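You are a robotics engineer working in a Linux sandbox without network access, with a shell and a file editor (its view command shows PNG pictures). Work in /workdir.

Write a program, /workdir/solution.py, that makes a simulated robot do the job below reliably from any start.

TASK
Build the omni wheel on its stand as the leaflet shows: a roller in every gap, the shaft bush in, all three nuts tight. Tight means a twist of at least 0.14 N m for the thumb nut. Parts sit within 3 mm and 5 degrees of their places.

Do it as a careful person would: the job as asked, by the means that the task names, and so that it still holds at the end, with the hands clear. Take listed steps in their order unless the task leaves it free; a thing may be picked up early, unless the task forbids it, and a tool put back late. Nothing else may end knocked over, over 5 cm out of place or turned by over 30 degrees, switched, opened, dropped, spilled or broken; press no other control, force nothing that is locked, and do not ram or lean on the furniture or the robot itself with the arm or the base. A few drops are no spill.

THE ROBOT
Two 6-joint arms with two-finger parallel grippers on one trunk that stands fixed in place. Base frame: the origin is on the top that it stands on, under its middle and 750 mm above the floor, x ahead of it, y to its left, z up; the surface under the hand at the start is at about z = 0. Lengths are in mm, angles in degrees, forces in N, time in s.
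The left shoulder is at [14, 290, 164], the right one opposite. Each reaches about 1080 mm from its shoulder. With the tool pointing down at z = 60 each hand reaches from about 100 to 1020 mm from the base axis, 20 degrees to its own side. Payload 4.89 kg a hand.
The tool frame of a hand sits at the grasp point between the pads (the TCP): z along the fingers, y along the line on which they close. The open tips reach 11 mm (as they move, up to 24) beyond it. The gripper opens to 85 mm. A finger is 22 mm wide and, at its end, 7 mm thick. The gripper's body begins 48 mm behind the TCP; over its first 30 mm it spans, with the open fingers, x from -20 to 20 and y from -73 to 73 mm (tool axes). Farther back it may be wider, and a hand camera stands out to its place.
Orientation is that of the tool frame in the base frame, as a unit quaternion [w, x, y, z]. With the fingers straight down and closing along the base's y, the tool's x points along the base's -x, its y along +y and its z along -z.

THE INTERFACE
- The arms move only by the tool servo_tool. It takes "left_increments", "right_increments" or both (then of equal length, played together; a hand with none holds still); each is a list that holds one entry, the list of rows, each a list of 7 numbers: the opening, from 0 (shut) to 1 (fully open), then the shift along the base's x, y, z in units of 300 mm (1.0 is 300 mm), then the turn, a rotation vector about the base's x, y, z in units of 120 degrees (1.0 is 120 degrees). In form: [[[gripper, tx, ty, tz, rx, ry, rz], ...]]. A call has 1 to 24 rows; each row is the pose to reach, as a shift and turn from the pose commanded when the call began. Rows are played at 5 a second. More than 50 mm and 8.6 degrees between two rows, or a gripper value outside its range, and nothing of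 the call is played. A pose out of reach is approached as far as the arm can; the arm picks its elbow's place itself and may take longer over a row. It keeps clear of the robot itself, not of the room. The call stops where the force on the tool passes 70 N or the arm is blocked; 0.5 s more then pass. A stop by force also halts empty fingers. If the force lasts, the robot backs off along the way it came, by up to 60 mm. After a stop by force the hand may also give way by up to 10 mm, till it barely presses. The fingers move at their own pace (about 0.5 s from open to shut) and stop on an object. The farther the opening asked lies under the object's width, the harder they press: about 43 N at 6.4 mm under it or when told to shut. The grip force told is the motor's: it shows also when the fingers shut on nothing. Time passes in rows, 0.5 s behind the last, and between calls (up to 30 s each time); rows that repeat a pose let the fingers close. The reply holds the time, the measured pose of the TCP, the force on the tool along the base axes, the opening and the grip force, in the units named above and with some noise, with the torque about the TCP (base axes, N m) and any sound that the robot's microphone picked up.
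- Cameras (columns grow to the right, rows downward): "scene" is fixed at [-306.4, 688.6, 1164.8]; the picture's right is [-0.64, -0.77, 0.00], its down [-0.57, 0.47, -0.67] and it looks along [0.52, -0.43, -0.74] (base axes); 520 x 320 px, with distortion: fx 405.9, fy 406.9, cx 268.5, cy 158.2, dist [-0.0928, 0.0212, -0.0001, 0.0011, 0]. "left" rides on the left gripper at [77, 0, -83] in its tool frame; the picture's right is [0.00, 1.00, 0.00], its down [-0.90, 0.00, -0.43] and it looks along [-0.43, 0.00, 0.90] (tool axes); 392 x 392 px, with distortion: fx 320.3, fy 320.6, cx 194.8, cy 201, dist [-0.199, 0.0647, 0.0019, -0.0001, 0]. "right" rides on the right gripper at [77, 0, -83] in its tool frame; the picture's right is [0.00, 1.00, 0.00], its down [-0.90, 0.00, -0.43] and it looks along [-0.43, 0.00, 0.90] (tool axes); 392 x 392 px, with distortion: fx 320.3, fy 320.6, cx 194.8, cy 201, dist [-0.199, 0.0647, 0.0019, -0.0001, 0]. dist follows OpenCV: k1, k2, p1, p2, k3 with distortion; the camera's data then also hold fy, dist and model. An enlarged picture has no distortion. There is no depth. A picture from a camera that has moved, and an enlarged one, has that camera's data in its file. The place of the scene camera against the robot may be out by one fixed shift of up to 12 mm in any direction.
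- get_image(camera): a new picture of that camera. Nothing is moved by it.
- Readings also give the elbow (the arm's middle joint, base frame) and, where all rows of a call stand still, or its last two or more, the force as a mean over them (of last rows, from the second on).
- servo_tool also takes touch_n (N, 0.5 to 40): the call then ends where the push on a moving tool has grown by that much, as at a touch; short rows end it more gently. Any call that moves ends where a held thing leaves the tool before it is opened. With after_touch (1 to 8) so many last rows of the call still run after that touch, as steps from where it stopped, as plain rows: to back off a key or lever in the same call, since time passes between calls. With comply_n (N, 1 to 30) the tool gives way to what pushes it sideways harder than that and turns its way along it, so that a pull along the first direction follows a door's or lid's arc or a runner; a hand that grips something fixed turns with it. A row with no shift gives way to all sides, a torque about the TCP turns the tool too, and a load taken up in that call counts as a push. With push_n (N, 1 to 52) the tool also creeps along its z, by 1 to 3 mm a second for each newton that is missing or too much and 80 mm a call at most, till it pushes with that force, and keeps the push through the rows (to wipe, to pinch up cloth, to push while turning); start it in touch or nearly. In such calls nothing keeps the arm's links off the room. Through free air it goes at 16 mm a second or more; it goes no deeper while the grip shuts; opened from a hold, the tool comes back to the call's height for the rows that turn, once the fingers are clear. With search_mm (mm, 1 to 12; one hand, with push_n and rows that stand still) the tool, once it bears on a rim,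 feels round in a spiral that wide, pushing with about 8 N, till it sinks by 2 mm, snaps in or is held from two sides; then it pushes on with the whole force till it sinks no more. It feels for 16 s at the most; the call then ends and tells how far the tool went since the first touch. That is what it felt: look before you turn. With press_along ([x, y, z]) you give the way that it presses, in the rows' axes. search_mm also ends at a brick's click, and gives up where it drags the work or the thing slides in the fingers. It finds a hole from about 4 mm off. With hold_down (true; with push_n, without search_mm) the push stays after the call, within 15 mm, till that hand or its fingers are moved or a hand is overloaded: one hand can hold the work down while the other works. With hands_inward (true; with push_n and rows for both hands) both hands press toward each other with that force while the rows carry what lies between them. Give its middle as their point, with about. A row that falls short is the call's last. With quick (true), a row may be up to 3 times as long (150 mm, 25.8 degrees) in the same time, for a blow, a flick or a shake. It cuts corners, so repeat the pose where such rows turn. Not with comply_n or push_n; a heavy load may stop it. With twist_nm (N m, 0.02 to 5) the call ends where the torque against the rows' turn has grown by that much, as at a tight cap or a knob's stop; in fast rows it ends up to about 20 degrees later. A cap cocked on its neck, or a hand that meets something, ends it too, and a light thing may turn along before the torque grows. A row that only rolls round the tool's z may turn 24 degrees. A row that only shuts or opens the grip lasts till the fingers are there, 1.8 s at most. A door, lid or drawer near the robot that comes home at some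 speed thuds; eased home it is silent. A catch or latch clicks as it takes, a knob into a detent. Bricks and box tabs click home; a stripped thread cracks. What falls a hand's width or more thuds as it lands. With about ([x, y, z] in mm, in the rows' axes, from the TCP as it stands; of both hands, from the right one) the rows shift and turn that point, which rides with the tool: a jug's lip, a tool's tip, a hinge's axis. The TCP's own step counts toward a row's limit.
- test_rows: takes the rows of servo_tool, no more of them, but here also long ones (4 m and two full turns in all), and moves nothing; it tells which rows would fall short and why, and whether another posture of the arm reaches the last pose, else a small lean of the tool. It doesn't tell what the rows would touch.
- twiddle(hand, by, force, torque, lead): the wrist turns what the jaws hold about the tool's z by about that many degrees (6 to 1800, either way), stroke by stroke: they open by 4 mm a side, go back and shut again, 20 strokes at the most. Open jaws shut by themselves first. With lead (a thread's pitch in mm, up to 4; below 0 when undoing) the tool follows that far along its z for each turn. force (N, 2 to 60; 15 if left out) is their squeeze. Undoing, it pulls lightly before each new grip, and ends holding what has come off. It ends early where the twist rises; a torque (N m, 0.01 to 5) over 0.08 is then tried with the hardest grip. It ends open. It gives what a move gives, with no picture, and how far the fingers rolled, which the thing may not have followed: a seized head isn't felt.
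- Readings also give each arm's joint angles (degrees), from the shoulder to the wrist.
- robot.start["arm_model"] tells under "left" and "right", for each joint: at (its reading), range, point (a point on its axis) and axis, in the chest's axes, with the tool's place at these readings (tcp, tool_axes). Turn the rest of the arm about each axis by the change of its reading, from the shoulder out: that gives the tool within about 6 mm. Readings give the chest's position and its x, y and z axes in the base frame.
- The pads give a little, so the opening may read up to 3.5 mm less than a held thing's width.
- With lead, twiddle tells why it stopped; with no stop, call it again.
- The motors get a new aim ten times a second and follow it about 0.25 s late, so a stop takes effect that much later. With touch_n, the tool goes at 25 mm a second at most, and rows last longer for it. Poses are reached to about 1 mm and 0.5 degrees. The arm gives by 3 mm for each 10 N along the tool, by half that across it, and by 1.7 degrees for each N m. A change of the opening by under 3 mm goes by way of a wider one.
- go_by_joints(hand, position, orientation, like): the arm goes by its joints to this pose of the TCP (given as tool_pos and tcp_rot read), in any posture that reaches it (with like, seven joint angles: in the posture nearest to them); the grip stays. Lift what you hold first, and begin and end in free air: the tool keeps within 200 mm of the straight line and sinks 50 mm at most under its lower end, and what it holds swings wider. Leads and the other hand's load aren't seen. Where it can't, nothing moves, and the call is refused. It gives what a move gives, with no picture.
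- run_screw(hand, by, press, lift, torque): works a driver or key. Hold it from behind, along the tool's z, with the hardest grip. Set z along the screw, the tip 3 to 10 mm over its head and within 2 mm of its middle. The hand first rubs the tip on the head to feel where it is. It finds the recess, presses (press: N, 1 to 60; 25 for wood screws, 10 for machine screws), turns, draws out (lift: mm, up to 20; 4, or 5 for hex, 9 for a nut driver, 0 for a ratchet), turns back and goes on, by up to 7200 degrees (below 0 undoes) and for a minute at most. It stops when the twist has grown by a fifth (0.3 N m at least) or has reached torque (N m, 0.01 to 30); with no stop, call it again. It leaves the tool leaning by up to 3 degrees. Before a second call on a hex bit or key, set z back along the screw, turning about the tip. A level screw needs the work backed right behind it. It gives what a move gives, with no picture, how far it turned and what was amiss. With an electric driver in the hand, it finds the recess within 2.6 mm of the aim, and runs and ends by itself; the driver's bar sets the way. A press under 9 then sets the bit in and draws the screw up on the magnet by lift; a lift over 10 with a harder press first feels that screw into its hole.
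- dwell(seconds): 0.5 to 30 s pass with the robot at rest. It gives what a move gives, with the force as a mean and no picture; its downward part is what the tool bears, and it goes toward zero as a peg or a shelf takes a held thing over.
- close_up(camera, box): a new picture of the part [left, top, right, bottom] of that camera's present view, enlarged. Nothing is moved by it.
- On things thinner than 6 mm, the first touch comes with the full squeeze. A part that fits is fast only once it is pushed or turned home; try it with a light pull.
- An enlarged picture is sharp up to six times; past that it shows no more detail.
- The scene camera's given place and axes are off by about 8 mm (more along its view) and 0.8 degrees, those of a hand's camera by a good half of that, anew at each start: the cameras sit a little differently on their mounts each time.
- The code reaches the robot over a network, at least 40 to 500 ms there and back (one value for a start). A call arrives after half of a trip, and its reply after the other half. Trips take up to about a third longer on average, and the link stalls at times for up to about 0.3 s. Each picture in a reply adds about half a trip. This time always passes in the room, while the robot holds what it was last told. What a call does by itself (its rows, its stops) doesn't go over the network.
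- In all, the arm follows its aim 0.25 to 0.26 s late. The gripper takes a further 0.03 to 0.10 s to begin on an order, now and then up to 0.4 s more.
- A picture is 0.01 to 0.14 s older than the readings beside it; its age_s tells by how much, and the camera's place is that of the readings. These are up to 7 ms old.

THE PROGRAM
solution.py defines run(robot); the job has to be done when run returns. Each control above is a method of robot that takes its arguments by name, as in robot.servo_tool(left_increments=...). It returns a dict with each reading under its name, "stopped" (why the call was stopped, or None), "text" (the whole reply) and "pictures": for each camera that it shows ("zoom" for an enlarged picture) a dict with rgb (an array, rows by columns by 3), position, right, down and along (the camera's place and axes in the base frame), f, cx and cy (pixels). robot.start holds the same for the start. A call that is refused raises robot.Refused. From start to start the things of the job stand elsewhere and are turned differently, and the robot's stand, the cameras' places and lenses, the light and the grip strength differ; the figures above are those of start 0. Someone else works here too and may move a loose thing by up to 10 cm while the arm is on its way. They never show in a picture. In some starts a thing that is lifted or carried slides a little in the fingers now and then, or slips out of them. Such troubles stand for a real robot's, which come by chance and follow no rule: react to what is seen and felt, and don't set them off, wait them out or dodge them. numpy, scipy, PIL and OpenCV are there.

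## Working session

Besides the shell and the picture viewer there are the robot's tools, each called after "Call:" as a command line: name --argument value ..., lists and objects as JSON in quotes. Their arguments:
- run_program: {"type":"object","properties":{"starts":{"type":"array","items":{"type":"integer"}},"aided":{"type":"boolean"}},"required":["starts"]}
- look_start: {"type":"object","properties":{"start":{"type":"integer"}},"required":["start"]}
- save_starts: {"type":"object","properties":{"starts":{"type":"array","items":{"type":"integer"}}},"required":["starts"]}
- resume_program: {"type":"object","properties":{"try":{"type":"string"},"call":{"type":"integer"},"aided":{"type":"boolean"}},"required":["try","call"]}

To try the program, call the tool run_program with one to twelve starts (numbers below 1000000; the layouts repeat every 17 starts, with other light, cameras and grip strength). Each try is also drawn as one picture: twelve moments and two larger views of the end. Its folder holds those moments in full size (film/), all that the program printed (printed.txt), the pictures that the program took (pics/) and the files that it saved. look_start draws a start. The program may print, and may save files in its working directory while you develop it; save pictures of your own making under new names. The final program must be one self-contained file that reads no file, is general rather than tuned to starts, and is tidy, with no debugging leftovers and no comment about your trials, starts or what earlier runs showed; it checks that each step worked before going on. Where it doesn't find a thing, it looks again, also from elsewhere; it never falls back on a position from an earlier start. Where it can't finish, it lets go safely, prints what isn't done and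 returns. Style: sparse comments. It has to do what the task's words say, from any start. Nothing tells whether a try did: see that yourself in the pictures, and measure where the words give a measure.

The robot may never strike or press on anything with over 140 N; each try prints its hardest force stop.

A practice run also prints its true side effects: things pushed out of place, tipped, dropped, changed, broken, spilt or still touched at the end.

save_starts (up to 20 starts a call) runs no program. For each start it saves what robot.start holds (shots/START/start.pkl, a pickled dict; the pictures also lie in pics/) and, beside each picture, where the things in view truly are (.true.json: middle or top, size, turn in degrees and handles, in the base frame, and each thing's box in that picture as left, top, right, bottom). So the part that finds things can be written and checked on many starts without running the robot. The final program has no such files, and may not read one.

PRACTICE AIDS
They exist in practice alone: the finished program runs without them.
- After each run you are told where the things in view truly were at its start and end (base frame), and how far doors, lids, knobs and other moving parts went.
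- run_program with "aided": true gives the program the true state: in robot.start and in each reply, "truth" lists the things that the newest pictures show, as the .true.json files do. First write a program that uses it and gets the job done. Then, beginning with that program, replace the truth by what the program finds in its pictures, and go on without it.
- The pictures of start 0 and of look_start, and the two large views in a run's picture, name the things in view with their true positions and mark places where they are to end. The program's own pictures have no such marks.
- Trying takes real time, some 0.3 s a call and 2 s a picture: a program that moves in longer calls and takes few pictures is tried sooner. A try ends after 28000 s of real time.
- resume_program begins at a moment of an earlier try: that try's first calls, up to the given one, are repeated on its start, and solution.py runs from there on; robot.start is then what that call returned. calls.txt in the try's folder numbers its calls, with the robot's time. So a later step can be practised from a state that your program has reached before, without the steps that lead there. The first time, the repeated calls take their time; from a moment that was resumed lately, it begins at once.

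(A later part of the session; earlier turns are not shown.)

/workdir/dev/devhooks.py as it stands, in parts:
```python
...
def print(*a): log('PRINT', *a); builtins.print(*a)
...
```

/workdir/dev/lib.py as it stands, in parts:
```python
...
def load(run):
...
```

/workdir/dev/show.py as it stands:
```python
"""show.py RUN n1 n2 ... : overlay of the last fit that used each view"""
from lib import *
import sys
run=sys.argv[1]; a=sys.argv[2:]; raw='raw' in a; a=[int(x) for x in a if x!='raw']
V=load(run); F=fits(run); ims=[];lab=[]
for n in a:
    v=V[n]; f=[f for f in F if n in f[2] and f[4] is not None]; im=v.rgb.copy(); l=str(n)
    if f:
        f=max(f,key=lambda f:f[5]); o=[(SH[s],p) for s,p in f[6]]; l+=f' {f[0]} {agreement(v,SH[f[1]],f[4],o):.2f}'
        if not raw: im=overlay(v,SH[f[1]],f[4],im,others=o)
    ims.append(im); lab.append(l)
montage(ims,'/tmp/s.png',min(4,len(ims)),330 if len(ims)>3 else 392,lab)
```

```bash
cd /workdir/dev; cat t14.py; cat t15.py
```

```text
from lib import *
import sys
class R:
    Refused=KeyError; start=pickle.load(open('../shots/5/start.pkl','rb'))
    def test_rows(s,**k): return {'text':'ok'}
t,V,O,st=state('018_start22',int(sys.argv[1])); job=Job(R()); job.table=job.scout.table=t; job.scout.stand=st['stand']
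for a in job.arms: a.table=t
item=[i for i in t.loose if i.shape is ORDER[len(t.built)-1]][0]; S=item.shape; seat=job.seat(S); t.refresh(item)
rng=np.random.default_rng(int(sys.argv[3]) if len(sys.argv)>3 else 0); n=0
while n<int(sys.argv[2]):
    att=[UPRIGHT,INVERTED,0,0,0][rng.integers(5)]
    if np.isscalar(att) or S is ROLLER: att=spin(rng.uniform(0,360))@frame(turn=(0,88 if S is BUSH else 90,0))
    p=np.array([rng.uniform(170,560),rng.uniform(-540,150),0]); pts=at(frame(p)@att,S.skin); h=t.heights[t.cells(pts)]
    if h.max()>12: continue
    n+=1; p[2]=(h-pts[:,2]).max(); item.pose=frame(p)@att; item.place=p; out=[]; d=desc(item.pose); t0=time.time()
    for k in range(5):
        arm=job.arms[int(item.place[1]<st['stand'][1,3]+100)]; arm.aim=arm.pose=tool_pose((400,arm.sign*250,200),0)
        pl=job.plan(arm,item,seat)
        if pl is None:
            def go(target,then): 
                if arm.route(target,then) is None: return False
                raise StopIteration(then)
            arm.go=go
            try: job.shove(arm,item)
            except Again: out.append('NONE'); break
            except StopIteration as e:
                a,b=e.args[0]; w=unit((b-a)[:3,3]); out.append(f'shove({heading_of(w):.0f},z{a[2,3]-23.8:.0f})'); q=nudged(item.pose,35*w); pts=at(q,S.skin); item.pose=nudged(q,(t.heights[t.cells(pts)]-pts[:,2]).max()*UP); item.place=item.pose[:3,3]; continue
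        g,goal,tool=pl; out.append(f"{'seat' if goal is seat else round(tilt_of(goal))}({lean_of(item.pose@g.tool):.0f},{lean_of(tool):.0f},c{g.cost:.0f})")
        if goal is seat: break
        item.pose=unrolled(S,rise(-2.5)@goal); item.place=item.pose[:3,3]
    print(p.round(),round(tilt_of(att)),round(heading_of(att[:3,2])),*out,f'{time.time()-t0:.0f}s')
import sys; sys.argv=['',sys.argv[1],'0']
exec(open('t14.py').read())
arm=job.arms[1]; arm.aim=arm.pose=tool_pose((400,-250,200),0)
for pl in ((186,-529,9),(437,-91,9),(504,-517,9)):
  item.place=np.array(pl,float); R_=list(job.rests(arm,item))
  for r in R_[1:]:
    pose=unrolled(S,rise(-2.5)@r); out=[]
    for g in grasps(S):
        tool=pose@g.tool
        if lean_of(tool)<46 and abs(lean_of(g.tool)-45)<1:
            out.append((round(g.cost),round(arm.ease(tool)),round(t.finger_room(tool,g.width+12),1),round(min(t.clearance(tool,g.width+e) for e in (0,12)),1), arm.route(tool @ rise(-30), [tool, rise(25) @ tool]) is not None))
    print(desc(pose),str([o for o in out if o[2]>0]).replace('np.float64',''))
```

```bash
cd /workdir/runs; awk '/^\[811 /{p=1} /^\[901 /{p=0} p' 019_start45/log.txt | cut -c1-260 | awk '!/test_rows/ || (++n%12==1)' | head -40; echo; awk '/^\[741 /{p=1} /^\[851 /{p=0} p' 019_start40/log.txt | cut -c1-260 | head -40
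```

```text
[811 1154s]   examine right nut [ 286.  -383.    15.5] 10 [808, 811] -> [ 285.95 -383.08   16.71] tilt 1.2 ax 51 yaw -60.1 score 0.85
[812 1154s]       < test_rows {} right hand would fall short: row 9, 10, 11, 12, 13, 14 (row 9: the arm would meet the robot's body; short by 1    
[824 1154s]       < test_rows {} right hand would fall short: row 12, 13, 14 (row 12: the arm would meet the robot's body; short by 5.0 mm and     
[836 1154s]       < test_rows {} right hand would fall short: row 13, 14, 15 (row 13: the arm would meet the robot's body; short by 5.0 mm and     
[848 1154s]       < test_rows {} right hand would fall short: row 17, 18, 19 (row 17: the arm would meet the robot's body; short by 4.0 mm and     
[859 1154s]   plan seat pick [ 0. -0. 51.] put [ 0. -0. 30.] [-0.    0.   25.32]
[862 1163s]   fit pick nut [862] [ 285.92 -382.83   16.64] tilt 0.5 ax 165 yaw 51.0 d [-0.03  0.25 -0.07] [-0.1 -0.5 -0. ] score 0.83
[864 1166s]       < servo_tool {'touch_n': 6} right hand out of reach, approached as far as the arm can: row 5 (row 5: the arm would meet the robot's body;   [286.0, -382.9, 49.9] [0.6, 0.1, 0.1] 32.2
[865 1167s]   grip 11.0 -> 10.7 [ 285.88 -383.3    49.95] err [0. 0. 0.] F [ 0.4 -0.1 -0.4]
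[866 1168s]   grip 32.0 -> 32.3 [ 285.88 -383.3    49.95] err [0. 0. 0.] F [ 0.8 -0.5  0.5]
[867 1170s] PRINT nut: the fingers missed it; trying again
[873 1174s]   examine right nut [ 285.9 -382.8   16.6] 10 [870, 873] -> [ 285.97 -382.69   16.08] tilt 1.2 ax 176 yaw -0.7 score 0.83
[875 1174s]       < test_rows {} right hand would fall short: row 21, 22 (row 21: the arm would meet the robot's body; short by 9.0 mm and 0.0     
[887 1174s]       < test_rows {} right hand would fall short: row 22 (row 22: the arm would meet the robot's body; short by 10.0 mm and 0.0 deg    
[893 1174s]   plan seat pick [  0.  -0. -49.] put [ 0. -0. 30.] [ 0.   -0.   25.32]
[896 1180s]   fit pick nut [896] [ 286.14 -383.55   16.04] tilt 0.8 ax 68 yaw 175.6 d [ 0.17 -0.86 -0.04] [-0.7  0.3 -0. ] score 0.87
[898 1183s]       < servo_tool {'touch_n': 6} right hand out of reach, approached as far as the arm can: row 4 (row 4: the arm would meet the robot's body;   [286.4, -383.2, 49.4] [-0.2, 0.4, -0.4] 31.9
[899 1184s]   grip 11.0 -> 10.7 [ 286.18 -383.6    49.45] err [-0.1  0.   0. ] F [-0.2 -0.8  0.2]
[900 1186s]   grip 32.0 -> 31.5 [ 286.18 -383.6    49.45] err [-0.1  0.   0. ] F [ 0.  -0.4  0.4]

[741 986s]   plan seat pick [  2.   2. -34.] put [  0.  -0. -45.] [-0.    0.   22.82]
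[744 991s]   fit pick nut [744] [274.99  55.81   7.44] tilt 2.7 ax -34 yaw -34.3 d [-0.15  0.2  -0.  ] [-0. -0. -0.] score 0.00
[744 991s] PRINT nut: it has been moved; trying again
[750 996s]   examine left nut [275.1  55.6   7.4] 10 [747, 750] -> None score 0.00
[756 1001s]   examine left nut [275.1  55.6  20. ] 45 [753, 756] -> [229.89  27.95  70.72] tilt 35.2 ax 69 yaw 89.7 score 0.02
[762 1009s]   spot nut [759, 762] [[219.0, 18.0, 6.0]]
[793 1051s]   spot nut [771, 773] [[218.0, 18.0, 7.0]]
[805 1068s]   examine right nut [287.   -7.4  34. ] 50 [802, 805] -> [241.99   2.72 120.66] tilt 51.6 ax 85 yaw 91.0 score 0.03
[811 1075s]   examine right nut [287.5 -92.2  34. ] 50 [808, 811] -> None score 0.00
[817 1082s]   examine right nut [372.4 -91.7  34. ] 50 [814, 817] -> [426.94 -41.09   9.52] tilt 103.3 ax 62 yaw -101.4 score 0.58
[823 1092s]   examine right nut [426.9 -41.1   9.5] 10 [820, 823] -> [428.55 -40.11   7.11] tilt 3.6 ax -152 yaw -150.2 score 0.79
[823 1092s]   plan NONE
[823 1092s]   LOOK ROUND
[826 1097s] PRINT nut: the arm was held up; trying again
[835 1106s]   examine right nut [428.6 -40.1  20. ] 45 [832, 835] -> [427.47 -40.75  13.32] tilt 62.2 ax -61 yaw -68.4 score 0.34
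[841 1115s]   examine right nut [427.5 -40.8  13.3] 10 [838, 841] -> [426.71 -42.14   8.32] tilt 51.4 ax 31 yaw 30.0 score 0.53
[841 1115s]   plan NONE
[841 1115s]   LOOK ROUND
[850 1124s]   plan NONE
[850 1124s]   SHOVE
[850 1124s] PRINT nut: it can be neither gripped nor pushed; trying again
[856 1133s]   examine right nut [426.7 -42.1   8.3] 10 [853, 856] -> [426.4  -40.65   9.94] tilt 16.0 ax -7 yaw -1.3 score 0.66
[856 1133s]   plan NONE
[856 1133s]   LOOK ROUND
[865 1142s]   plan NONE
[865 1142s]   SHOVE
[865 1142s] PRINT nut: it can be neither gripped nor pushed; trying again
[871 1150s]   examine right nut [426.4 -40.6   9.9] 10 [868, 871] -> [427.67 -40.49   7.66] tilt 115.4 ax -0 yaw 179.6 score 0.45
[877 1155s]   examine right nut [426.4 -40.6  20. ] 45 [874, 877] -> [427.55 -40.56   7.65] tilt 2.3 ax -31 yaw -0.2 score 0.76
[883 1166s]   examine right nut [427.6 -40.6   7.6] 10 [880, 883] -> [427.64 -40.27   5.59] tilt 123.7 ax -12 yaw -179.5 score 0.46
[883 1166s]   plan NONE
[883 1166s]   LOOK ROUND
[892 1176s]   plan NONE
[892 1176s]   SHOVE
[892 1176s] PRINT nut: it can be neither gripped nor pushed; trying again
[898 1183s]   examine right nut [427.6 -40.3   5.6] 10 [895, 898] -> [428.67 -40.22   6.83] tilt 3.8 ax -145 yaw -150.1 score 0.78
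[898 1183s]   plan NONE
[898 1183s]   LOOK ROUND
[907 1192s]   plan NONE
[907 1192s]   SHOVE
```

```bash
cd /workdir/runs; ls 019_start45 019_start45/film; ls *.png ../*.png 2>/dev/null | head; python3 - <<'E'
import pickle
s=pickle.load(open('/workdir/shots/5/start.pkl','rb'))
import pprint
pprint.pprint(s['arm_model']['right']); print(s['chest position'])
E
```

```text
019_start45:
calls.txt
film
film.png
fits.pkl
log.txt
pics
printed.txt
solution.py
state1.z
state10.z
state11.z
state12.z
state13.z
state14.z
state15.z
state16.z
state17.z
state18.z
state19.z
state2.z
state20.z
state3.z
state4.z
state5.z
state6.z
state7.z
state8.z
state9.z
views.pkl

019_start45/film:
00_0s.png
01_37s.png
02_84s.png
03_152s.png
04_221s.png
05_345s.png
06_473s.png
07_723s.png
08_848s.png
09_990s.png
10_1229s.png
11_1412s.png
{'at': [-17.49, 6.81, 0.0, 86.98, 93.79, 90.0, -17.49],
 'axis': [[0.0, 0.0, 1.0],
          [0.3005, 0.9538, 0.0],
          [0.0, 0.0, 0.0],
          [0.3005, 0.9538, 0.0],
          [-0.3005, -0.9538, 0.0],
          [-0.9538, 0.3005, 0.0],
          [0.0, 0.0, -1.0]],
 'point': [[60.0, -420.0, 0.0],
           [101.5, -288.4, 0.0],
           [101.5, -288.4, 0.0],
           [110.2, -428.5, 422.0],
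           [483.2, -546.0, 396.1],
           [521.4, -424.9, 396.1],
           [616.8, -454.9, 296.1]],
 'range': [[-170.0, 170.0],
           [-95.0, 112.0],
           [0.0, 0.0],
           [2.0, 164.0],
           [-66.0, 273.0],
           [-170.0, 170.0],
           [-175.0, 175.0]],
 'slides': [False, False, False, False, False, False, False],
 'tcp': [616.8, -454.9, 154.1],
 'tool_axes': [[-1.0, 0.0, 0.0], [0.0, 1.0, 0.0], [0.0, 0.0, -1.0]]}
[-0.1, 0.0, 164.2]
```

```bash
cd /workdir/runs; sed -n '760,772p;792,803p;822,828p' 019_start40/calls.txt | cut -c1-250; tail -30 019_start40/printed.txt | cut -c1-200
```

```text
760 1007.1 s test_rows
761 1009.0 s servo_tool
762 1009.2 s close_up
763 1010.5 s test_rows
764 1013.4 s servo_tool
765 1013.6 s test_rows
766 1016.9 s servo_tool
767 1018.4 s servo_tool
768 1018.6 s test_rows
769 1021.9 s servo_tool
770 1025.2 s servo_tool
771 1025.3 s get_image
772 1027.3 s servo_tool
792 1051.0 s servo_tool
793 1051.1 s get_image
794 1054.7 s test_rows
795 1058.4 s servo_tool
796 1059.9 s servo_tool
797 1060.1 s test_rows
798 1062.0 s servo_tool
799 1063.4 s servo_tool
800 1063.6 s test_rows
801 1065.1 s servo_tool
802 1065.3 s close_up
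803 1065.6 s test_rows
822 1091.9 s servo_tool
823 1092.0 s close_up
824 1093.6 s test_rows
825 1095.7 s servo_tool
826 1097.2 s servo_tool
827 1097.4 s test_rows
828 1099.5 s servo_tool
roller: it does not go in; trying again
white cover: it is not seated; trying again
nut: it has been moved; trying again
nut: the arm was held up; trying again
nut: it can be neither gripped nor pushed; trying again
nut: it can be neither gripped nor pushed; trying again
nut: it can be neither gripped nor pushed; trying again
nut: it can be neither gripped nor pushed; trying again
nut: it can be neither gripped nor pushed; trying again
nut: it can be neither gripped nor pushed; trying again
nut: it can be neither gripped nor pushed; trying again
nut: it can be neither gripped nor pushed; trying again
Not finished: the nut could not be fitted. Still to do: nut, nut, nut.
```

```bash
cd /workdir/dev; python3 show.py 019_start40 759 762 814 817 820 823 838 841 raw
```

```text
(no output)
```

View /tmp/s.png

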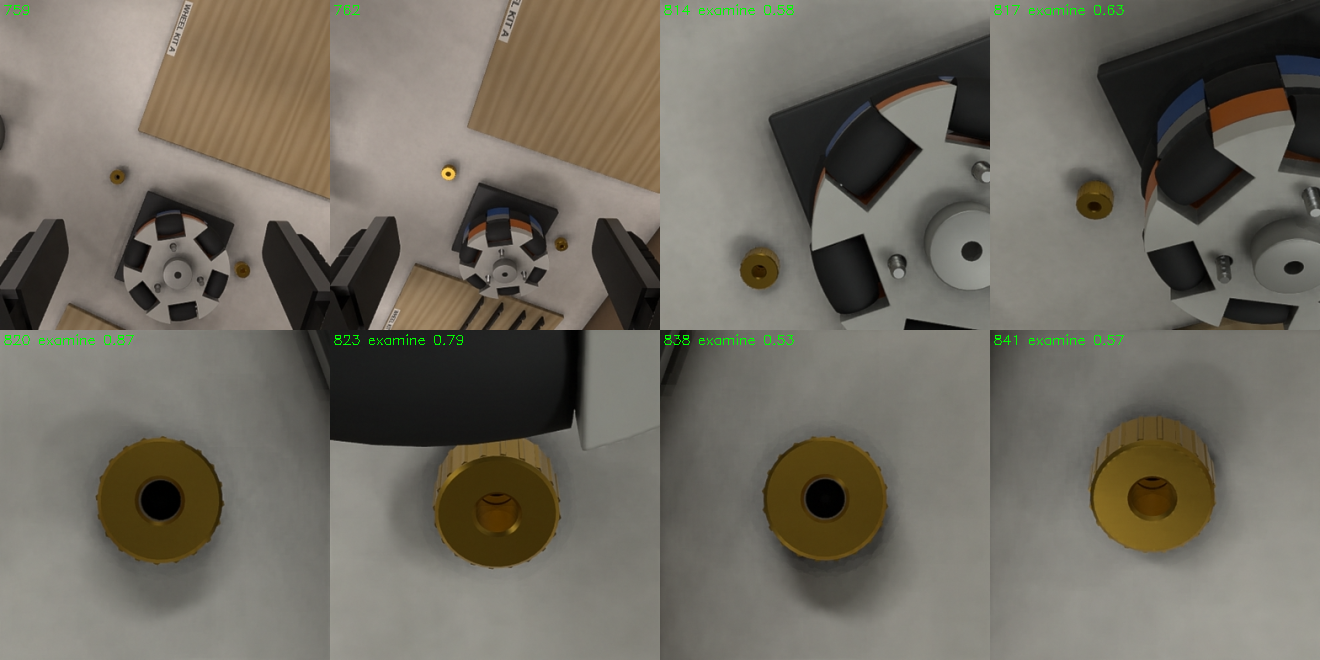

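```bash
cd /workdir/dev; cat src/c_vision.py
```

```text
# ---------------------------------------------------------------- seeing

CAMERA = frame((77, 0, -83), (0, -25.5, 0)) @ spin(90)
SIGHT_STEPS = np.array([0.7, 1.5, 2.5, 4, 6, 9, 12, 16, 20, 25, 31, 38, 46, 55])


def tip_reach(width):
    """How far the finger tips stand beyond the TCP at this opening."""
    return np.sqrt(57.15 ** 2 - (width / 2 - 4.9) ** 2) - 33.1


def finger_boxes(width):
    """Boxes in the tool frame round the pad, its back and the links of the finger on the +y side."""
    tip, y = tip_reach(width), width / 2
    return np.array([[(-11, y, tip - 38), (11, y + 7.5, tip)],
                     [(-9, y + 7, tip - 38), (9, y + 14, tip - 6)],
                     [(-19.5, y + 1, tip - 55), (19.5, y + 33, tip - 37)]])


class View:
    """One picture of a hand camera."""

    def __init__(self, picture, camera, width):
        self.camera, self.width = camera, width
        self.image = cv2.GaussianBlur(np.asarray(picture['rgb'], np.float32), (0, 0), 0.8)
        self.told = frame(picture['position'])
        axes = np.array([picture['right'], picture['down'], picture['along']]).T
        self.told[:3, :3] = Rotation.from_matrix(axes).as_matrix()
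        self.focal = np.array([picture['f'], picture.get('fy', picture['f'])])
        self.centre = np.array([picture['cx'], picture['cy']])
        self.distortion = picture.get('dist', np.zeros(5))

    @property
    def pose(self):
        return frame(self.camera.camera_shift) @ self.told @ self.camera.error

    @property
    def tool(self):
        return frame(self.camera.camera_shift) @ self.told @ inv(CAMERA)

    @property
    def eye(self):
        return self.pose[:3, 3]

    def project(self, points):
        return self.pixels(at(inv(self.pose), points))

    def pixels(self, local):
        x, y = np.moveaxis(local[..., :2] / np.maximum(local[..., 2:], 1), -1, 0)
        k1, k2, p1, p2, k3 = self.distortion
        r2 = np.minimum(x * x + y * y, 1.5)
        scale = 1 + r2 * (k1 + r2 * (k2 + r2 * k3))
        bent = np.stack([x * scale + 2 * p1 * x * y + p2 * (r2 + 2 * x * x),
                         y * scale + 2 * p2 * x * y + p1 * (r2 + 2 * y * y)], -1)
        return bent * self.focal + self.centre

    def sample(self, points, image=None):
        """The picture's values at a two-dimensional array of points."""
        return cv2.remap(self.image if image is None else image, self.project(points).astype(np.float32), None,
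                         cv2.INTER_LINEAR, borderMode=cv2.BORDER_REPLICATE)

    def tint(self, values):
        """Red, green and blue as shares of the table's."""
        return np.moveaxis((values + 4) / (self.camera.white + 4), -1, 0)

    def shows(self, points):
        """Which points lie in the picture and not behind the fingers."""
        pixels = self.project(points)
        shown = ((pixels > 3) & (pixels < np.array(self.image.shape[1::-1]) - 4)).all(-1)
        to_tool = inv(self.tool)
        eye = at(to_tool, self.eye)
        rays = at(to_tool, points) - eye + 1e-9
        for box in finger_boxes(self.width) + np.array([(-0.8, -0.3, 0), (0.8, 1, 0.8)]):
            for side in (1, -1):
                a, b = [(corner * (1, side, 1) - eye) / rays for corner in box]
                enter, leave = np.minimum(a, b).max(-1), np.maximum(a, b).min(-1)
                shown &= (enter > leave) | (enter > 1) | (leave < 0)
        return shown


def seen_edges(shape, pose, eye, others=()):
    """Points on the edges that show from the eye, the directions across them, and their weights."""
    local_eye = at(inv(pose), eye)
    edges = shape.outline(local_eye)
    points = edges[:, :3]
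    sight = unit(local_eye - points)
    across = np.cross(edges[:, 3:], sight)
    way = points[:, None] + SIGHT_STEPS[:, None] * sight[:, None]
    open_to_eye = shape.depth(way).max(1) < 0.2
    for other, other_pose in others:
        open_to_eye &= other.depth(at(inv(other_pose) @ pose, way[:, 1:])).max(1) < -0.2
    crease = shape.depth(points - 1.5 * sight) > 0.1
    weight = norm(across, axis=1) * np.where(crease, 0.5, 1) * open_to_eye
    keep = weight > 0.12
    return at(pose, points[keep]), unit(across[keep]) @ pose[:3, :3].T, weight[keep]


def match_edges(view, shape, pose, reach, others=()):
    """For each edge point: the offset of the nearest edge in the picture, and how distinct that is."""
    eye = view.eye
    points, across, weight = seen_edges(shape, pose, eye, others)
    shown = view.shows(points)
    points, across, weight = points[shown], across[shown], weight[shown]
    if not len(points):
        return points, across, weight, weight, weight
    pixel = norm(pose[:3, 3] - eye) / view.focal[0]
    step = max(reach / 10, 0.35 * pixel)
    offsets = np.arange(-11, 12) * step
    half = max(step, 1.2 * pixel)
    along = np.cross(across, unit(points - eye)) * 1.5 * pixel
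    change = 0
    for slide, side in itertools.product((-1, 0, 1), (-1, 1)):
        probes = (points + slide * along)[:, None] + (offsets + side * half)[:, None] * across[:, None]
        change = change + side * np.sqrt(view.sample(probes) + 8)
    size = norm(change, axis=2)
    distinct = size ** 2 / (size ** 2 + 1.5 ** 2)
    peak = (size[:, 1:-1] >= size[:, 2:]) & (size[:, 1:-1] > size[:, :-2])
    merit = peak * (distinct * size ** 0.25)[:, 1:-1] * np.exp(-(offsets[1:-1] / reach) ** 2)
    row, best = np.arange(len(points)), merit.argmax(1) + 1
    before, top, after = size[row, best - 1], size[row, best], size[row, best + 1]
    fine = np.clip(0.5 * (after - before) / np.maximum(2 * top - before - after, 1e-6), -1, 1)
    return points, across, weight, offsets[best] + fine * step, distinct[row, best] * peak[row, best - 1]


def edge_equations(view, shape, pose, reach, others=()):
    """Weighted linear equations for a small move of the part (six columns) and of the camera (six more)."""
    points, across, weight, offset, distinct = match_edges(view, shape, pose, reach, others)
    gain = np.sqrt(weight * distinct / (1 + (offset / (0.4 * reach)) ** 2)) / max(0.5, 0.5 * reach)
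    axes = view.pose[:3, :3]
    columns = np.hstack([across, np.radians(np.cross(points - pose[:3, 3], across)),
                         -across @ axes, -np.radians(np.cross(points - view.eye, across)) @ axes])
    return columns * gain[:, None], offset * gain


def agreement(view, shape, pose, others=()):
    """From 0 to 1: how well the picture bears out this pose of the part."""
    _, _, weight, offset, distinct = match_edges(view, shape, pose, 0.8, others)
    if weight.sum() < 8:
        return 0.0
    slack = max(0.45, 0.8 * norm(pose[:3, 3] - view.eye) / view.focal[0])
    edges = (weight * distinct * np.exp(-0.5 * (offset / slack) ** 2)).sum() / weight.sum()
    spots = at(pose, shape.spots)
    spots = spots[view.shows(spots)]
    colour = shape.colour(*view.tint(view.sample(spots[None]))).mean() if len(spots) else 1
    return edges * min(1, 0.2 + 1.2 * colour)


def fit(views, shape, guess, reach=3.0, slack=(10, 10, 10, 20, 20, 20), axes=UPRIGHT, others=()):
    """The pose near the guess that suits the pictures best, and its lowest agreement.

    slack tells how far the guess may be off, in shift and turn along the axes.
    """
    pose, stiffness = guess, np.diag(1 / np.array(slack, float)) @ np.kron(np.eye(2), axes[:3, :3].T)
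    for reach in np.geomspace(reach, 0.6, 7).repeat([2, 1, 1, 1, 1, 1, 2]):
        parts = [edge_equations(view, shape, pose, reach, others) for view in views]
        gone = np.r_[pose[:3, 3] - guess[:3, 3], turn_of(pose @ inv(guess))]
        step = np.linalg.lstsq(np.vstack([a[:, :6] for a, _ in parts] + [stiffness]),
                               np.concatenate([b for _, b in parts] + [-stiffness @ gone]), rcond=None)[0]
        pose = nudged(pose, step[:3], step[3:])
    return pose, min(agreement(view, shape, pose, others) for view in views)


def fit_with_camera(views, shape, pose, reach):
    """Like fit, but also finds how the camera sits on its mount."""
    camera = views[0].camera
    stiffness = np.hstack([np.zeros((6, 6)), np.diag([0.1] * 3 + [0.5] * 3)])
    for reach in np.geomspace(reach, 0.7, 14):
        parts = [edge_equations(view, shape, pose, reach) for view in views]
        gone = np.r_[np.zeros(6), camera.error[:3, 3], turn_of(camera.error)]
        step = np.linalg.lstsq(np.vstack([a for a, _ in parts] + [stiffness]),
                               np.concatenate([b for _, b in parts] + [-stiffness @ gone]), rcond=None)[0]
        pose = nudged(pose, step[:3], step[3:6])
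        camera.error = camera.error @ frame(step[6:9], step[9:])
    return pose, min(agreement(view, shape, pose) for view in views)


class Patch:
    """A part of a picture, redrawn square to the line of sight, in which outlines are looked for."""

    def __init__(self, view, shape, places):
        self.shape, self.eye, self.middle = shape, view.eye, places.mean(0)
        self.axes = frame(turn=swing(UP, self.eye - self.middle))[:3, :3]
        self.margin = int(1.15 * shape.radius / shape.grain) + 2
        cells = self.cells(places)
        spread = np.abs(cells).max()
        self.places = tuple((cells + spread).T)
        steps = np.arange(-spread - self.margin, spread + self.margin + 1) * shape.grain
        values = view.sample(self.middle + lattice(steps, steps) @ self.axes[:, :2].T)
        self.colour = shape.colour(*view.tint(values)).astype(np.float32)
        smooth = cv2.GaussianBlur(np.sqrt(values + 8), (0, 0), 0.7)
        du, dv = np.gradient(smooth, axis=(0, 1))
        uu, vv, uv = (du * du).sum(2), (dv * dv).sum(2), (du * dv).sum(2)
        power = uu + vv
        self.field = np.dstack([uu - vv, 2 * uv]) / (0.5 * power + 0.5 * cv2.dilate(power, None) + 0.03)[..., None]

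    def cells(self, points):
        local = (points - self.eye) @ self.axes
        return np.rint(local[:, :2] / -local[:, 2:] * norm(self.eye - self.middle) / self.shape.grain).astype(int)

    def scores(self, attitude):
        pose = frame(self.middle) @ attitude
        points, across, weight = seen_edges(self.shape, pose, self.eye)
        u, v = unit(across @ self.axes[:, :2]).T
        template = np.zeros((2 * self.margin + 1, 2 * self.margin + 1, 2), np.float32)
        cells = np.clip(self.cells(points) + self.margin, 0, 2 * self.margin)
        np.add.at(template, tuple(cells.T), np.stack([u * u - v * v, 2 * u * v], 1) * (weight / weight.sum())[:, None])
        edges = cv2.matchTemplate(self.field, template, cv2.TM_CCORR)
        spots = np.clip(self.cells(at(pose, self.shape.spots)) + self.margin, 0, 2 * self.margin)
        colour = np.mean([self.colour[a:a + len(edges), b:b + len(edges)] for a, b in spots], 0)
        return (edges * ramp(colour, 0.25, 0.85))[self.places]


def search(views, shape, middle, spread, heights, attitudes, count):
    """The likeliest poses of a part within spread of the middle, as (score, pose), best first."""
    steps = np.arange(-spread, spread + 0.1, shape.grain)
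    grid = lattice(middle[0] + steps, middle[1] + steps, heights)
    places = grid.reshape(-1, 3)
    coarse = grid[::4, ::4, len(heights) // 2]
    patches, shown = [], []
    for view in views:
        mask = view.shows(coarse)
        if mask.any():
            patches.append(Patch(view, shape, places))
            shown.append(mask.repeat(4, 0).repeat(4, 1)[:len(steps), :len(steps)].repeat(len(heights)))
    if not any(cv2.blur(patch.colour, (9, 9)).max() > 0.4 for patch in patches):
        return []
    share = np.array(shown) / np.maximum(np.sum(shown, 0), min(1.3, len(views)))
    found = []
    for attitude in attitudes:
        scores = sum(part * patch.scores(attitude) for part, patch in zip(share, patches)).reshape(grid.shape[:3])
        flat = scores.max(2).astype(np.float32)
        for i, j in np.argwhere((flat >= cv2.dilate(flat, np.ones((13, 13), np.uint8))) & (flat > 0.12)):
            found.append((flat[i, j], grid[i, j, scores[i, j].argmax()], attitude))
    found.sort(key=lambda entry: -entry[0])
    return [(score, frame(place) @ attitude) for score, place, attitude in found[:count]]


def distinct_finds(found, apart):
    kept = []
    for score, pose in sorted(found, key=lambda entry: -entry[0]):
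        if all(norm(pose[:2, 3] - other[:2, 3]) > apart for _, other in kept):
            kept.append((score, pose))
    return kept


def sweep(views, shape, area):
    """Where in the area (x0, x1, y0, y1) such parts seem to rest, as (score, pose), best first."""
    spread = 65 * shape.grain ** 0.5
    xs, ys = [np.linspace(low + spread, high - spread, int(np.ceil((high - low) / (2 * spread))))
              for low, high in (area[:2], area[2:])]
    found = []
    for attitudes, height in shape.rests:
        finds = [find for middle in itertools.product(xs, ys) for find in
                 search(nearest_views(views, middle), shape, middle, spread, height + np.array([0, 4, 8]), attitudes, 80)]
        found += distinct_finds(finds, max(17, 0.9 * shape.radius))
    return sorted(found, key=lambda entry: -entry[0])


def nearest_views(views, place):
    return sorted(views, key=lambda view: norm(view.eye[:2] - place[:2]))[:3]


def recognise(views, shape, finds, others=()):
    """Refines the best of the finds that differ from each other; returns the best pose and its agreement."""
    guesses = []
    for _, pose in finds:
        if len(guesses) < 8 and all(distance(pose, other) > 6 or norm(turn_of(pose @ inv(other))) > 22
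                                    for other in guesses):
            guesses.append(pose)
    results = [(None, 0)]
    for guess in guesses:
        if isinstance(shape, Plate):
            guess, _ = fit(views, shape, guess, 5, others=others)
        pose, score = fit(views, shape, guess, others=others)
        if isinstance(shape, Plate):
            score = min(score, 0.1 + max(agreement(view, shape.marks, pose, others) for view in views))
        results.append((pose, score))
    return max(results, key=lambda result: result[1])
```

```bash
cd /workdir/runs; grep -h "PRINT" 019_*/log.txt | sed 's/^[^P]*PRINT//' | sort | uniq -c | sort -rn; grep -B30 -A12 "does not get tight" 019_start50/log.txt | cut -c1-200 | tail -50
```

```text
     10  nut: the fingers missed it; trying again
      8  nut: it can be neither gripped nor pushed; trying again
      8  The wheel is built.
      4  roller: it slipped out; trying again
      2  grey cover: it slipped out; trying again
      2  Not finished: the nut lies where it cannot be gripped. Still to do: nut.
      1  white cover: it is not seated; trying again
      1  white cover: it has been moved; trying again
      1  roller: it does not go in; trying again
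      1  nut: the arm was held up; trying again
      1  nut: it slipped out; trying again
      1  nut: it has been moved; trying again
      1  nut: it does not get tight; trying again
      1  bush: it slipped out; trying again
      1  Not finished: the nut could not be fitted. Still to do: nut.
      1  Not finished: the nut could not be fitted. Still to do: nut, nut, nut.
[839 1449s]   stroke -6 0.17 -> 29 19.1 [-0.2  0.3 -0.7] 0.03
[843 1455s]       < servo_tool {'twist_nm': 0.17} stopped in row 6 (right hand): the torque grew by the amount asked; the commanded pose is now the measured one | STOP [312.5, -29.8, 115.0] [0.6, -0.7
[843 1455s]   stroke -6 0.17 -> 31 19.7 [ 0.6 -0.7 -0.6] 0.04
[847 1462s]       < servo_tool {'twist_nm': 0.17} stopped in row 6 (right hand): the torque grew by the amount asked; the commanded pose is now the measured one | STOP [312.8, -29.6, 115.4] [0.8, 1.0,
[847 1462s]   stroke -6 0.17 -> 30 19.3 [0.8 1.  0.3] 0.0
[851 1470s]   stroke -6 0.17 -> inf 19.3 [-0.7  2.1 -0.1] 0.09
[855 1477s]       < servo_tool {'twist_nm': 0.17} stopped in row 6 (right hand): the torque grew by the amount asked; the commanded pose is now the measured one | STOP [312.7, -29.7, 114.7] [0.4, 0.3,
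[855 1477s]   stroke -6 0.17 -> 32 19.3 [ 0.4  0.3 -0.5] 0.06
[859 1484s]       < servo_tool {'twist_nm': 0.17} stopped in row 6 (right hand): the torque grew by the amount asked; the commanded pose is now the measured one | STOP [312.2, -29.5, 115.1] [0.3, 0.0,
[859 1484s]   stroke -6 0.17 -> 34 19.8 [ 0.3  0.  -0.9] -0.01
[863 1491s]       < servo_tool {'twist_nm': 0.17} stopped in row 6 (right hand): the torque grew by the amount asked; the commanded pose is now the measured one | STOP [312.4, -29.2, 114.5] [0.5, -0.5
[863 1491s]   stroke -6 0.17 -> 33 19.3 [ 0.5 -0.5 -0.7] 0.07
[867 1498s]       < servo_tool {'twist_nm': 0.17} stopped in row 6 (right hand): the torque grew by the amount asked; the commanded pose is now the measured one | STOP [312.6, -29.7, 115.0] [0.2, 0.8,
[867 1498s]   stroke -6 0.17 -> 33 19.3 [ 0.2  0.8 -0.1] 0.01
[871 1505s]       < servo_tool {'twist_nm': 0.17} stopped in row 6 (right hand): the torque grew by the amount asked; the commanded pose is now the measured one | STOP [311.9, -29.5, 115.0] [0.6, -1.0
[871 1505s]   stroke -6 0.17 -> 36 19.8 [ 0.6 -1.  -0.1] -0.03
[875 1512s]       < servo_tool {'twist_nm': 0.17} stopped in row 6 (right hand): the torque grew by the amount asked; the commanded pose is now the measured one | STOP [312.4, -29.2, 114.8] [1.3, -0.4
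[875 1512s]   stroke -6 0.17 -> 34 19.3 [ 1.3 -0.4  0.2] 0.05
[879 1519s]       < servo_tool {'twist_nm': 0.17} stopped in row 6 (right hand): the torque grew by the amount asked; the commanded pose is now the measured one | STOP [312.5, -29.4, 114.9] [0.9, -0.4
[879 1519s]   stroke -6 0.17 -> 34 19.4 [ 0.9 -0.4  0.7] 0.04
[883 1527s]   stroke -6 0.17 -> inf 19.1 [-3.   2.5 -0.6] 0.05
[887 1535s]   stroke -6 0.17 -> inf 19.3 [-1.9  1.2  0.2] 0.05
[891 1544s]   stroke -6 0.17 -> inf 19.2 [-2.5  1.7  0.4] -0.01
[895 1552s]   stroke -6 0.17 -> inf 19.1 [-1.5  1.6  1.1] -0.05
[899 1560s]   stroke -6 0.17 -> inf 19.2 [ 1.5 -1.7  0.1] -0.06
[903 1569s]   stroke -6 0.17 -> inf 19.3 [-0.7  1.3 -0.7] 0.01
[907 1577s]   stroke -6 0.17 -> inf 19.0 [-1.1  1.9  0.5] 0.0
[911 1585s]       < servo_tool {'twist_nm': 0.17} stopped in row 7 (right hand): the torque grew by the amount asked; the commanded pose is now the measured one | STOP [311.8, -29.7, 114.5] [0.5, 0.8,
[911 1585s]   stroke -6 0.17 -> 36 19.2 [0.5 0.8 0.4] 0.04
[912 1587s]   grip 26.2 -> 26.4 [311.36 -29.78 114.26] err [-0.1  0.   0. ] F [-0.8  0.   0.8]
[913 1589s] PRINT nut: it does not get tight; trying again
[919 1594s]   examine right nut [315.5 -24.6  93.5] 10 [916, 919] -> [314.4  -24.62  93.74] tilt 2.4 ax -91 yaw -59.6 score 0.82
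[927 1612s]   stroke 0 0.12 -> inf 17.5 [-1.6 -0.5  3.3] 0.0
[931 1627s]   stroke 0 0.12 -> inf 18.2 [-1.1 -0.5  3.3] -0.03
[935 1638s]   stroke 0 0.12 -> inf 17.9 [-1.8 -2.   4. ] 0.03
[939 1650s]   stroke 0 0.12 -> inf 17.5 [ 0.1 -1.9  5.7] 0.02
[943 1662s]   stroke 0 0.12 -> inf 17.7 [-0.6  0.3  4.4] -0.03
[947 1673s]   stroke 0 0.12 -> inf 17.7 [-1.4 -2.   4.9] -0.03
[948 1673s]   nut height 2.75
[952 1682s]       < servo_tool {'twist_nm': 0.12} stopped in row 4 (right hand): the held thing left the tool; the commanded pose is now the measured one | STOP [315.9, -25.6, 122.2] [-0.3, 0.9, 0.0] 
[952 1682s]   stroke 0 0.12 -> 45 20.1 [-0.3  0.9  0. ] -0.03
[953 1682s]   nut height 1.88
[962 1697s]       < servo_tool {'twist_nm': 0.17} stopped in row 2 (right hand): the torque grew by the amount asked; the commanded pose is now the measured one | STOP [314.7, -30.5, 114.7] [0.4, 0.0,
```

```bash
cd /workdir/runs; awk '/=== STEP 18/{p=1} p' 019_start50/log.txt | grep -E "STEP|stroke|height|PRINT|check_seated" | awk '{printf "%s; ", ($3=="stroke"? $4" "$5">"$7 : $0"\n")}' | cut -c1-900; grep calibrate 019_start50/log.txt; echo; for s in 37 38 39 41 42 47 49; do echo "# $s"; awk '/=== STEP 18/{p=1} p' 019_start$s/log.txt | grep -E "STEP|stroke|height" | awk '{printf "%s ", ($3=="stroke"? ($4==0?"r":($5>0.2?"T":"t")) $7 : ($3=="nut"? "h"$5 : "|"))}'; echo; done
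```

```text
[529 835s] === STEP 18 nut real 839
; 0 0.12>inf; 0 0.12>inf; 0 0.12>inf; 0 0.12>inf; 0 0.12>inf; 0 0.12>inf; [576 931s]   nut height 1.38
; 6 0.17>inf; 6 0.17>inf; 6 0.17>inf; 6 0.17>inf; 6 0.17>43; 6 0.17>9; 6 0.26>inf; [615 999s]   fit check_seated nut [612, 615] [358.6   -0.59  93.89] tilt 0.9 ax -139 yaw 0.0 d [ 1.09 -0.21  0.39] [ 0.6 -0.7  0. ] score 0.82
; [615 999s] === STEP 19 nut real 1179
; 0 0.12>inf; 0 0.12>inf; 0 0.12>inf; 0 0.12>inf; 0 0.12>inf; 0 0.12>inf; [663 1099s]   nut height 2.10
; 6 0.17>inf; 6 0.17>inf; 6 0.17>inf; 6 0.17>inf; 6 0.17>59; 6 0.17>29; 6 0.17>inf; 6 0.17>inf; 6 0.17>inf; 6 0.17>inf; 6 0.17>35; 6 0.17>34; 6 0.17>inf; 6 0.17>inf; 6 0.17>inf; 6 0.17>inf; 6 0.17>inf; 6 0.17>36; 6 0.17>inf; 6 0.17>inf; 6 0.17>2; 6 0.26>inf; [763 1294s]   fit check_seated nut [760, 763] [315.18  24.67  93.99] tilt 0.5 ax -113 yaw 0.0 d [-0.33  0.81  0.49] [ 0.4 -0.2  0. ] score 0.80
; [763 1294s] === STEP 20 nut real 1607
; 0 0.12>inf; 0 0.12>inf; 0 0.12>inf; 0 0.12>inf; 0 0.12>inf; 0 0.12>inf; [810 1390s]   nut height 1.68
; -6 0.17>inf; -6 0.17>inf; -6 0.17>inf; -6 0.17>inf; -6 0.17>62; -6 0.17>29; -6 0.17>31; -6 0.17>30; -6 0.17>inf; -6 0.17>32; -6 0.17>34; -6 0.17>33; -6 0.17>33; -6 0.17>36; -6 0.17>34; -6 0.17>34; -6 0.17>inf; -6 0.17>inf; -6 0.17>inf; -6 0.17>inf; -6 0.17>inf; -6 0.17>inf; -6 0.17>inf; -6 0.17>36; [913 1589s] PRINT nut: it does not get tight; trying again
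; 0 0.12>inf; 0 0.12>inf; 0 0.12>inf; 0 0.12>inf; 0 0.12>inf; 0 0.12>inf; [948 1673s]   nut height 2.75
; 0 0.12>45; [953 1682s]   nut height 1.88
; -6 0.17>3; -6 0.26>inf; [972 1712s]   fit check_seated nut [969, 972] [314.64 -24.9   93.58] tilt 0.4 ax -116 yaw 0.0 d [-0.88 -0.26  0.08] [ 0.4 -0.2 -0. ] score 0.79
; [972 1712s] === STEP 21 nut real 2191
; 6 0.17>16; 6 0.26>inf; [985 1735s] === STEP 21 nut real 2216
; 6 0.17>inf; 6 0.17>2; 6 0.26>inf; [1002 1769s] PRINT The wheel is built.
; 
[53 81s] calibrate left [329.52  -0.71  33.6 ] tilt 0.1 ax 81 yaw -0.0 [-2.8   0.28 -2.37] [ 0.25  0.48 -0.07] [-0.28 -0.5  -0.5 ]
[79 121s] calibrate right [329.5   -0.06  34.48] tilt 0.1 ax 45 yaw 0.0 [-0.71  0.92  2.89] [-0.02  0.31 -0.17] [-0.35  0.25  0.24]

# 37
| rinf rinf rinf rinf rinf rinf h1.60 tinf tinf tinf tinf t18 Tinf | rinf rinf rinf rinf rinf rinf h1.18 tinf tinf tinf t51 t17 Tinf | rinf rinf rinf rinf rinf rinf h1.93 tinf tinf tinf tinf t18 T23 | t38 t3 Tinf | t20 Tinf 
# 38
| rinf rinf rinf rinf rinf rinf h0.47 tinf tinf tinf t38 t5 Tinf | rinf rinf rinf rinf rinf rinf h1.34 tinf tinf tinf tinf t42 t10 Tinf | rinf rinf rinf rinf rinf r310 h1.45 tinf tinf tinf tinf tinf t17 Tinf | t12 Tinf | t19 Tinf 
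# 39
| rinf rinf rinf rinf rinf rinf h1.39 tinf tinf t59 t27 t36 t2 Tinf | rinf rinf rinf rinf rinf rinf h1.77 tinf tinf tinf t34 t2 Tinf | rinf rinf rinf rinf rinf rinf h2.03 tinf tinf tinf tinf t8 Tinf | t4 T50 | t4 Tinf 
# 41
| rinf rinf rinf rinf rinf rinf h2.08 tinf tinf tinf tinf tinf t29 t32 t33 t35 t35 tinf tinf tinf tinf t38 tinf t2 Tinf | rinf rinf rinf rinf rinf rinf h2.03 tinf tinf tinf tinf t58 t28 t34 t36 t40 t3 Tinf | rinf rinf rinf rinf rinf rinf h2.04 tinf tinf tinf tinf tinf tinf t5 Tinf | tinf t2 Tinf | t3 Tinf 
# 42
| rinf rinf rinf rinf rinf rinf h1.85 tinf tinf tinf tinf tinf tinf t26 T28 | rinf rinf rinf rinf rinf rinf h1.61 tinf tinf tinf t49 t14 T24 | rinf rinf rinf rinf rinf rinf h1.36 tinf tinf tinf tinf t7 Tinf | t35 t1 Tinf | t21 Tinf 
# 47
| rinf rinf rinf rinf rinf rinf h1.83 tinf tinf t44 t3 T14 | rinf rinf rinf rinf rinf rinf h1.55 tinf tinf tinf t19 T37 | rinf rinf rinf rinf rinf rinf h2.01 tinf tinf tinf t7 T6 | t13 T21 | t3 T7 
# 49
| rinf rinf rinf rinf rinf rinf h1.67 tinf tinf tinf tinf t29 t10 T7 | rinf rinf rinf rinf rinf rinf h1.65 tinf tinf tinf tinf tinf t23 T40 | rinf rinf rinf rinf rinf rinf h2.81 rinf h2.19 t25 T29 | t8 T18 | t3 T7 
```

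```bash
cd /workdir/dev; cat build.py; for f in x4.py x5.py x6.py; do echo "## $f"; cat $f; done; cat ed.py; sed -n '806,820p' ../runs/019_start50/calls.txt
```

```text
"""build.py [final] | [RUN STEP] [extra.py]"""
import sys,glob,base64,zlib,pickle,os
d=os.path.dirname(os.path.abspath(__file__)); a=sys.argv[1:]
s=''.join(open(f).read() for f in sorted(glob.glob(d+'/src/*.py')))
if a!=['final']:
    s+=open(d+'/devhooks.py').read()
    if a and a[-1].endswith('.py'): s+=open(a.pop()).read()
    if a:
        z=open(f'{d}/../runs/{a[0]}/state{a[1]}.z','rb').read(); s+=f'\n_BLOB = {base64.b64encode(z)!r}\n'; print('resume at call',pickle.loads(zlib.decompress(z))['n'])
compile(s,'solution.py','exec'); open(d+'/../solution.py','w').write(s); print(len(s.splitlines()),'lines')
## x4.py

def _screw(self, arm, seat, tool):
    start = rise(STUD_TOP - 4 + NUT.half - seat[2, 3]) @ seat
    tool = tool_pose(tool[:3,3], 10)
    self.lower(arm, start, tool, 6, 8)
    log('start', desc(arm.pose @ arm.load.pose), arm.force, arm.pose[:3,3])
    def pic():
        v = arm.photograph(seat[:3, 3] + 5 * UP, 30); log('  pose', desc(arm.pose), arm.width)
        for dz in (0, 4, 8): fit([v], NUT, rise(dz) @ seat, 2, (.02, .02, 5, .1, .1, .1))
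    pic(); arm.load = None
    for by, lead in ((720, 1.0), (1800, 0.1), (1800, 0.1)):
        rep = self.robot.twiddle(hand=arm.side, by=by, lead=lead, torque=0.2)
        arm.read(rep); arm.aim = arm.pose; arm.opening = arm.width; log({k: v for k, v in rep.items() if not k.startswith(('left', 'right', 'chest', 'text'))})
        pic()
        arm.move(tool_pose([*arm.pose[:2, 3], 99.6 + tip_reach(20)], 10))
        if rep['stopped']: break
    for tw in (0.2, 0.3, 0.45, 0.7):
        arm.grip(11); base = arm.aim; log('T0', arm.torque)
        arm.play([base @ spin(a) for a in range(1, 21)], twist_nm=tw); log(tw, 'T', arm.torque, turn_of(inv(base) @ arm.pose))
        arm.play([arm.aim] * 3); log(tw, 'T', arm.torque, arm.force)
        arm.grip(29); arm.move(base); pic()
    raise Failed('stop')
Job.screw_on = _screw
## x5.py

def _inst(self, shape):
    arm = self.arms[1]; arm.read(self.robot.start); arm.aim = arm.pose; arm.opening = 29
    seat = self.seat(NUT); c = np.array([*arm.pose[:2, 3], 93 + tip_reach(20)])
    def T(a): return frame(c) @ spin(-a) @ frame((5, 0, 0)) @ DOWN
    arm.move(rise(6) @ T(-28)); arm.move(T(-28), pace=2, touch_n=5)
    for k in range(20):
        arm.grip(17)
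        st = arm.play([T(a) for a in np.linspace(-28, 28, 15)[1:]], twist_nm=0.09)
        log('stroke', k, st, arm.yaw, 'T', arm.torque, arm.force, arm.width)
        arm.grip(26); arm.play([T(a) for a in np.linspace(-arm.yaw, -28, 8)[1:]])
        if st: break
    v = arm.photograph(seat[:3, 3] + 5 * UP, 30); fit([v], NUT, seat, 2, (.02, .02, 5, .1, .1, .1))
    for k in range(4):
        arm.grip(11)
        for a in range(-28, 29, 4):
            arm.play([T(a)] * 2); log(k, a, round(-arm.yaw, 1), 'T', arm.torque[2], arm.force, arm.width)
        arm.grip(26); arm.play([T(a) for a in np.linspace(-arm.yaw, -28, 8)[1:]])
        v = arm.photograph(seat[:3, 3] + 5 * UP, 30); fit([v], NUT, seat, 2, (.02, .02, 5, .1, .1, .1))
    raise Failed('stop')
Job.install = _inst
## x6.py

def _screw(self, arm, seat, tool):
    start = rise(STUD_TOP - 4 + NUT.half - seat[2, 3]) @ seat
    heading = arm.heading(tool)
    tool = tool_pose(tool[:3,3], heading + 60)
    self.lower(arm, start, tool, 6, 8)
    log('start', desc(arm.pose @ arm.load.pose), arm.force, arm.pose[:3,3])
    c = seat[:3, 3] * (1, 1, 0)
    def pic():
        v = arm.photograph(seat[:3, 3] + 5 * UP, 30)
        p, s = max((_fit([v], NUT, rise(dz) @ seat, 2, (.02, .02, 5, .1, .1, .1)) for dz in (0, 3, 6)), key=lambda r: r[1])
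        tr = _T[1].get('truth', []); tr = tr.get('things', []) if isinstance(tr, dict) else tr
        log(f'   nut z {p[2,3]:.2f} score {s:.2f} real {_time.time() - _T0:.0f}', [[v for k, v in t.items() if k not in ('box', 'name')] for t in tr if 'nut' in t['name']]); return p[2, 3]
    def tw(): return round((arm.torque + np.cross(arm.pose[:3, 3] - c, arm.force) / 1000)[2], 3)
    def T(yaw, z, aside): return frame(c + (z + tip_reach(20)) * UP) @ spin(yaw) @ frame((aside, 0, 0)) @ DOWN
    def g(o): arm.opening = o; arm.play([arm.aim])
    pic(); arm.load = None
    base = arm.aim
    arm.play([frame(c) @ spin(-a) @ frame(-c) @ base for a in range(8, 185, 8)]); log('first', arm.force, tw()); pic()
    for k in range(6):
        g(28); y0 = arm.yaw
        if k == 0: pic(); arm.move(T(y0, 99.2, 0))
        n = int(abs(heading + 150 - y0) / 22) + 1
        arm.play([T(a, 99.2, 0) for a in np.linspace(y0, heading + 150, n + 1)])
        g(17.5); f0 = arm.force; w0 = arm.width
        st = arm.play([T(heading + a, 99.2, 0) for a in np.linspace(150, -150, 15)], twist_nm=0.12)
        log('wide', k, st, w0, f0, arm.width, arm.force, tw(), arm.pose[:3, 3])
        if pic() < 95.3: break
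    radial = heading_of(c - self.scout.stand[:3, 3]); mid = heading + wrapped(radial - heading, 180); aside = 6 * np.cos(np.radians(mid - radial))
    g(28); y0 = arm.yaw; arm.play([T(a, 100, 0) for a in np.linspace(y0, mid, 13)]); arm.move(T(mid, 100, aside)); arm.move(T(mid, 91, aside), pace=3, touch_n=5)
    def back(half=32, aside=aside):
        g(26); arm.play([T(a, 91, aside) for a in np.linspace(arm.yaw, mid + half, int(abs(mid + half - arm.yaw) / 8) + 2)])
    for k in range(20):
        back(); g(11); f0 = arm.force
        st = arm.play([T(mid + a, 91, aside) for a in np.linspace(32, -32, 9)], twist_nm=0.11)
        log('deep', k, st, round(arm.yaw - mid), f0, arm.force, tw(), arm.width); pic()
        if st: break
    for lim in (0.11, 0.14, 0.17, 0.2, 0.24, 0.28, 0.33, 0.4):
        back(); g(0)
        st = arm.play([T(mid + a, 91, aside) for a in np.linspace(32, -32, 17)], twist_nm=lim)
        log('limit', lim, st, 'turned', round(32 - arm.yaw + mid), arm.force, tw(), arm.width); pic()
        if not st: break
    back(0); arm.move(T(mid, 91, 0))
    for lim in (0.2, 0.28, 0.4):
        back(12, 0); g(0)
        st = arm.play([T(mid + a, 91, 0) for a in np.linspace(12, -12, 7)], twist_nm=lim)
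        log('centred', lim, st, 'turned', round(12 - arm.yaw + mid), arm.force, tw(), arm.width); pic()
        if not st: break
    back(0, 0)
    for tq in (0.2, 0.3):
        rep = self.robot.twiddle(hand=arm.side, by=20, lead=1.0, torque=tq); arm.read(rep); arm.aim = arm.pose; arm.opening = arm.width; log(arm.yaw - mid); pic()
    self.release(arm)
    raise Failed('stop')
Job.screw_on = _screw
def sub(p,a,b):
    s=open(p).read(); assert s.count(a)==1,(p,a,s.count(a)); open(p,'w').write(s.replace(a,b))
def between(p,a,b,new):
    s=open(p).read(); i=s.index(a); j=s.index(b,i) if b else len(s); open(p,'w').write(s[:i]+new+s[j:])
A,B,C,D,Ea,Eg,F=['/workdir/dev/src/'+n+'.py' for n in 'a_geometry b_shapes c_vision d_table e_arm e_grasps f_job'.split()]
806 1381.2 s servo_tool
807 1385.1 s servo_tool
808 1386.4 s servo_tool
809 1390.0 s servo_tool
810 1390.4 s close_up
811 1391.9 s servo_tool
812 1393.4 s servo_tool
813 1393.7 s test_rows
814 1399.4 s servo_tool
815 1401.7 s servo_tool
816 1402.7 s servo_tool
817 1404.6 s servo_tool
818 1405.9 s servo_tool
819 1408.3 s servo_tool
820 1409.9 s servo_tool
```

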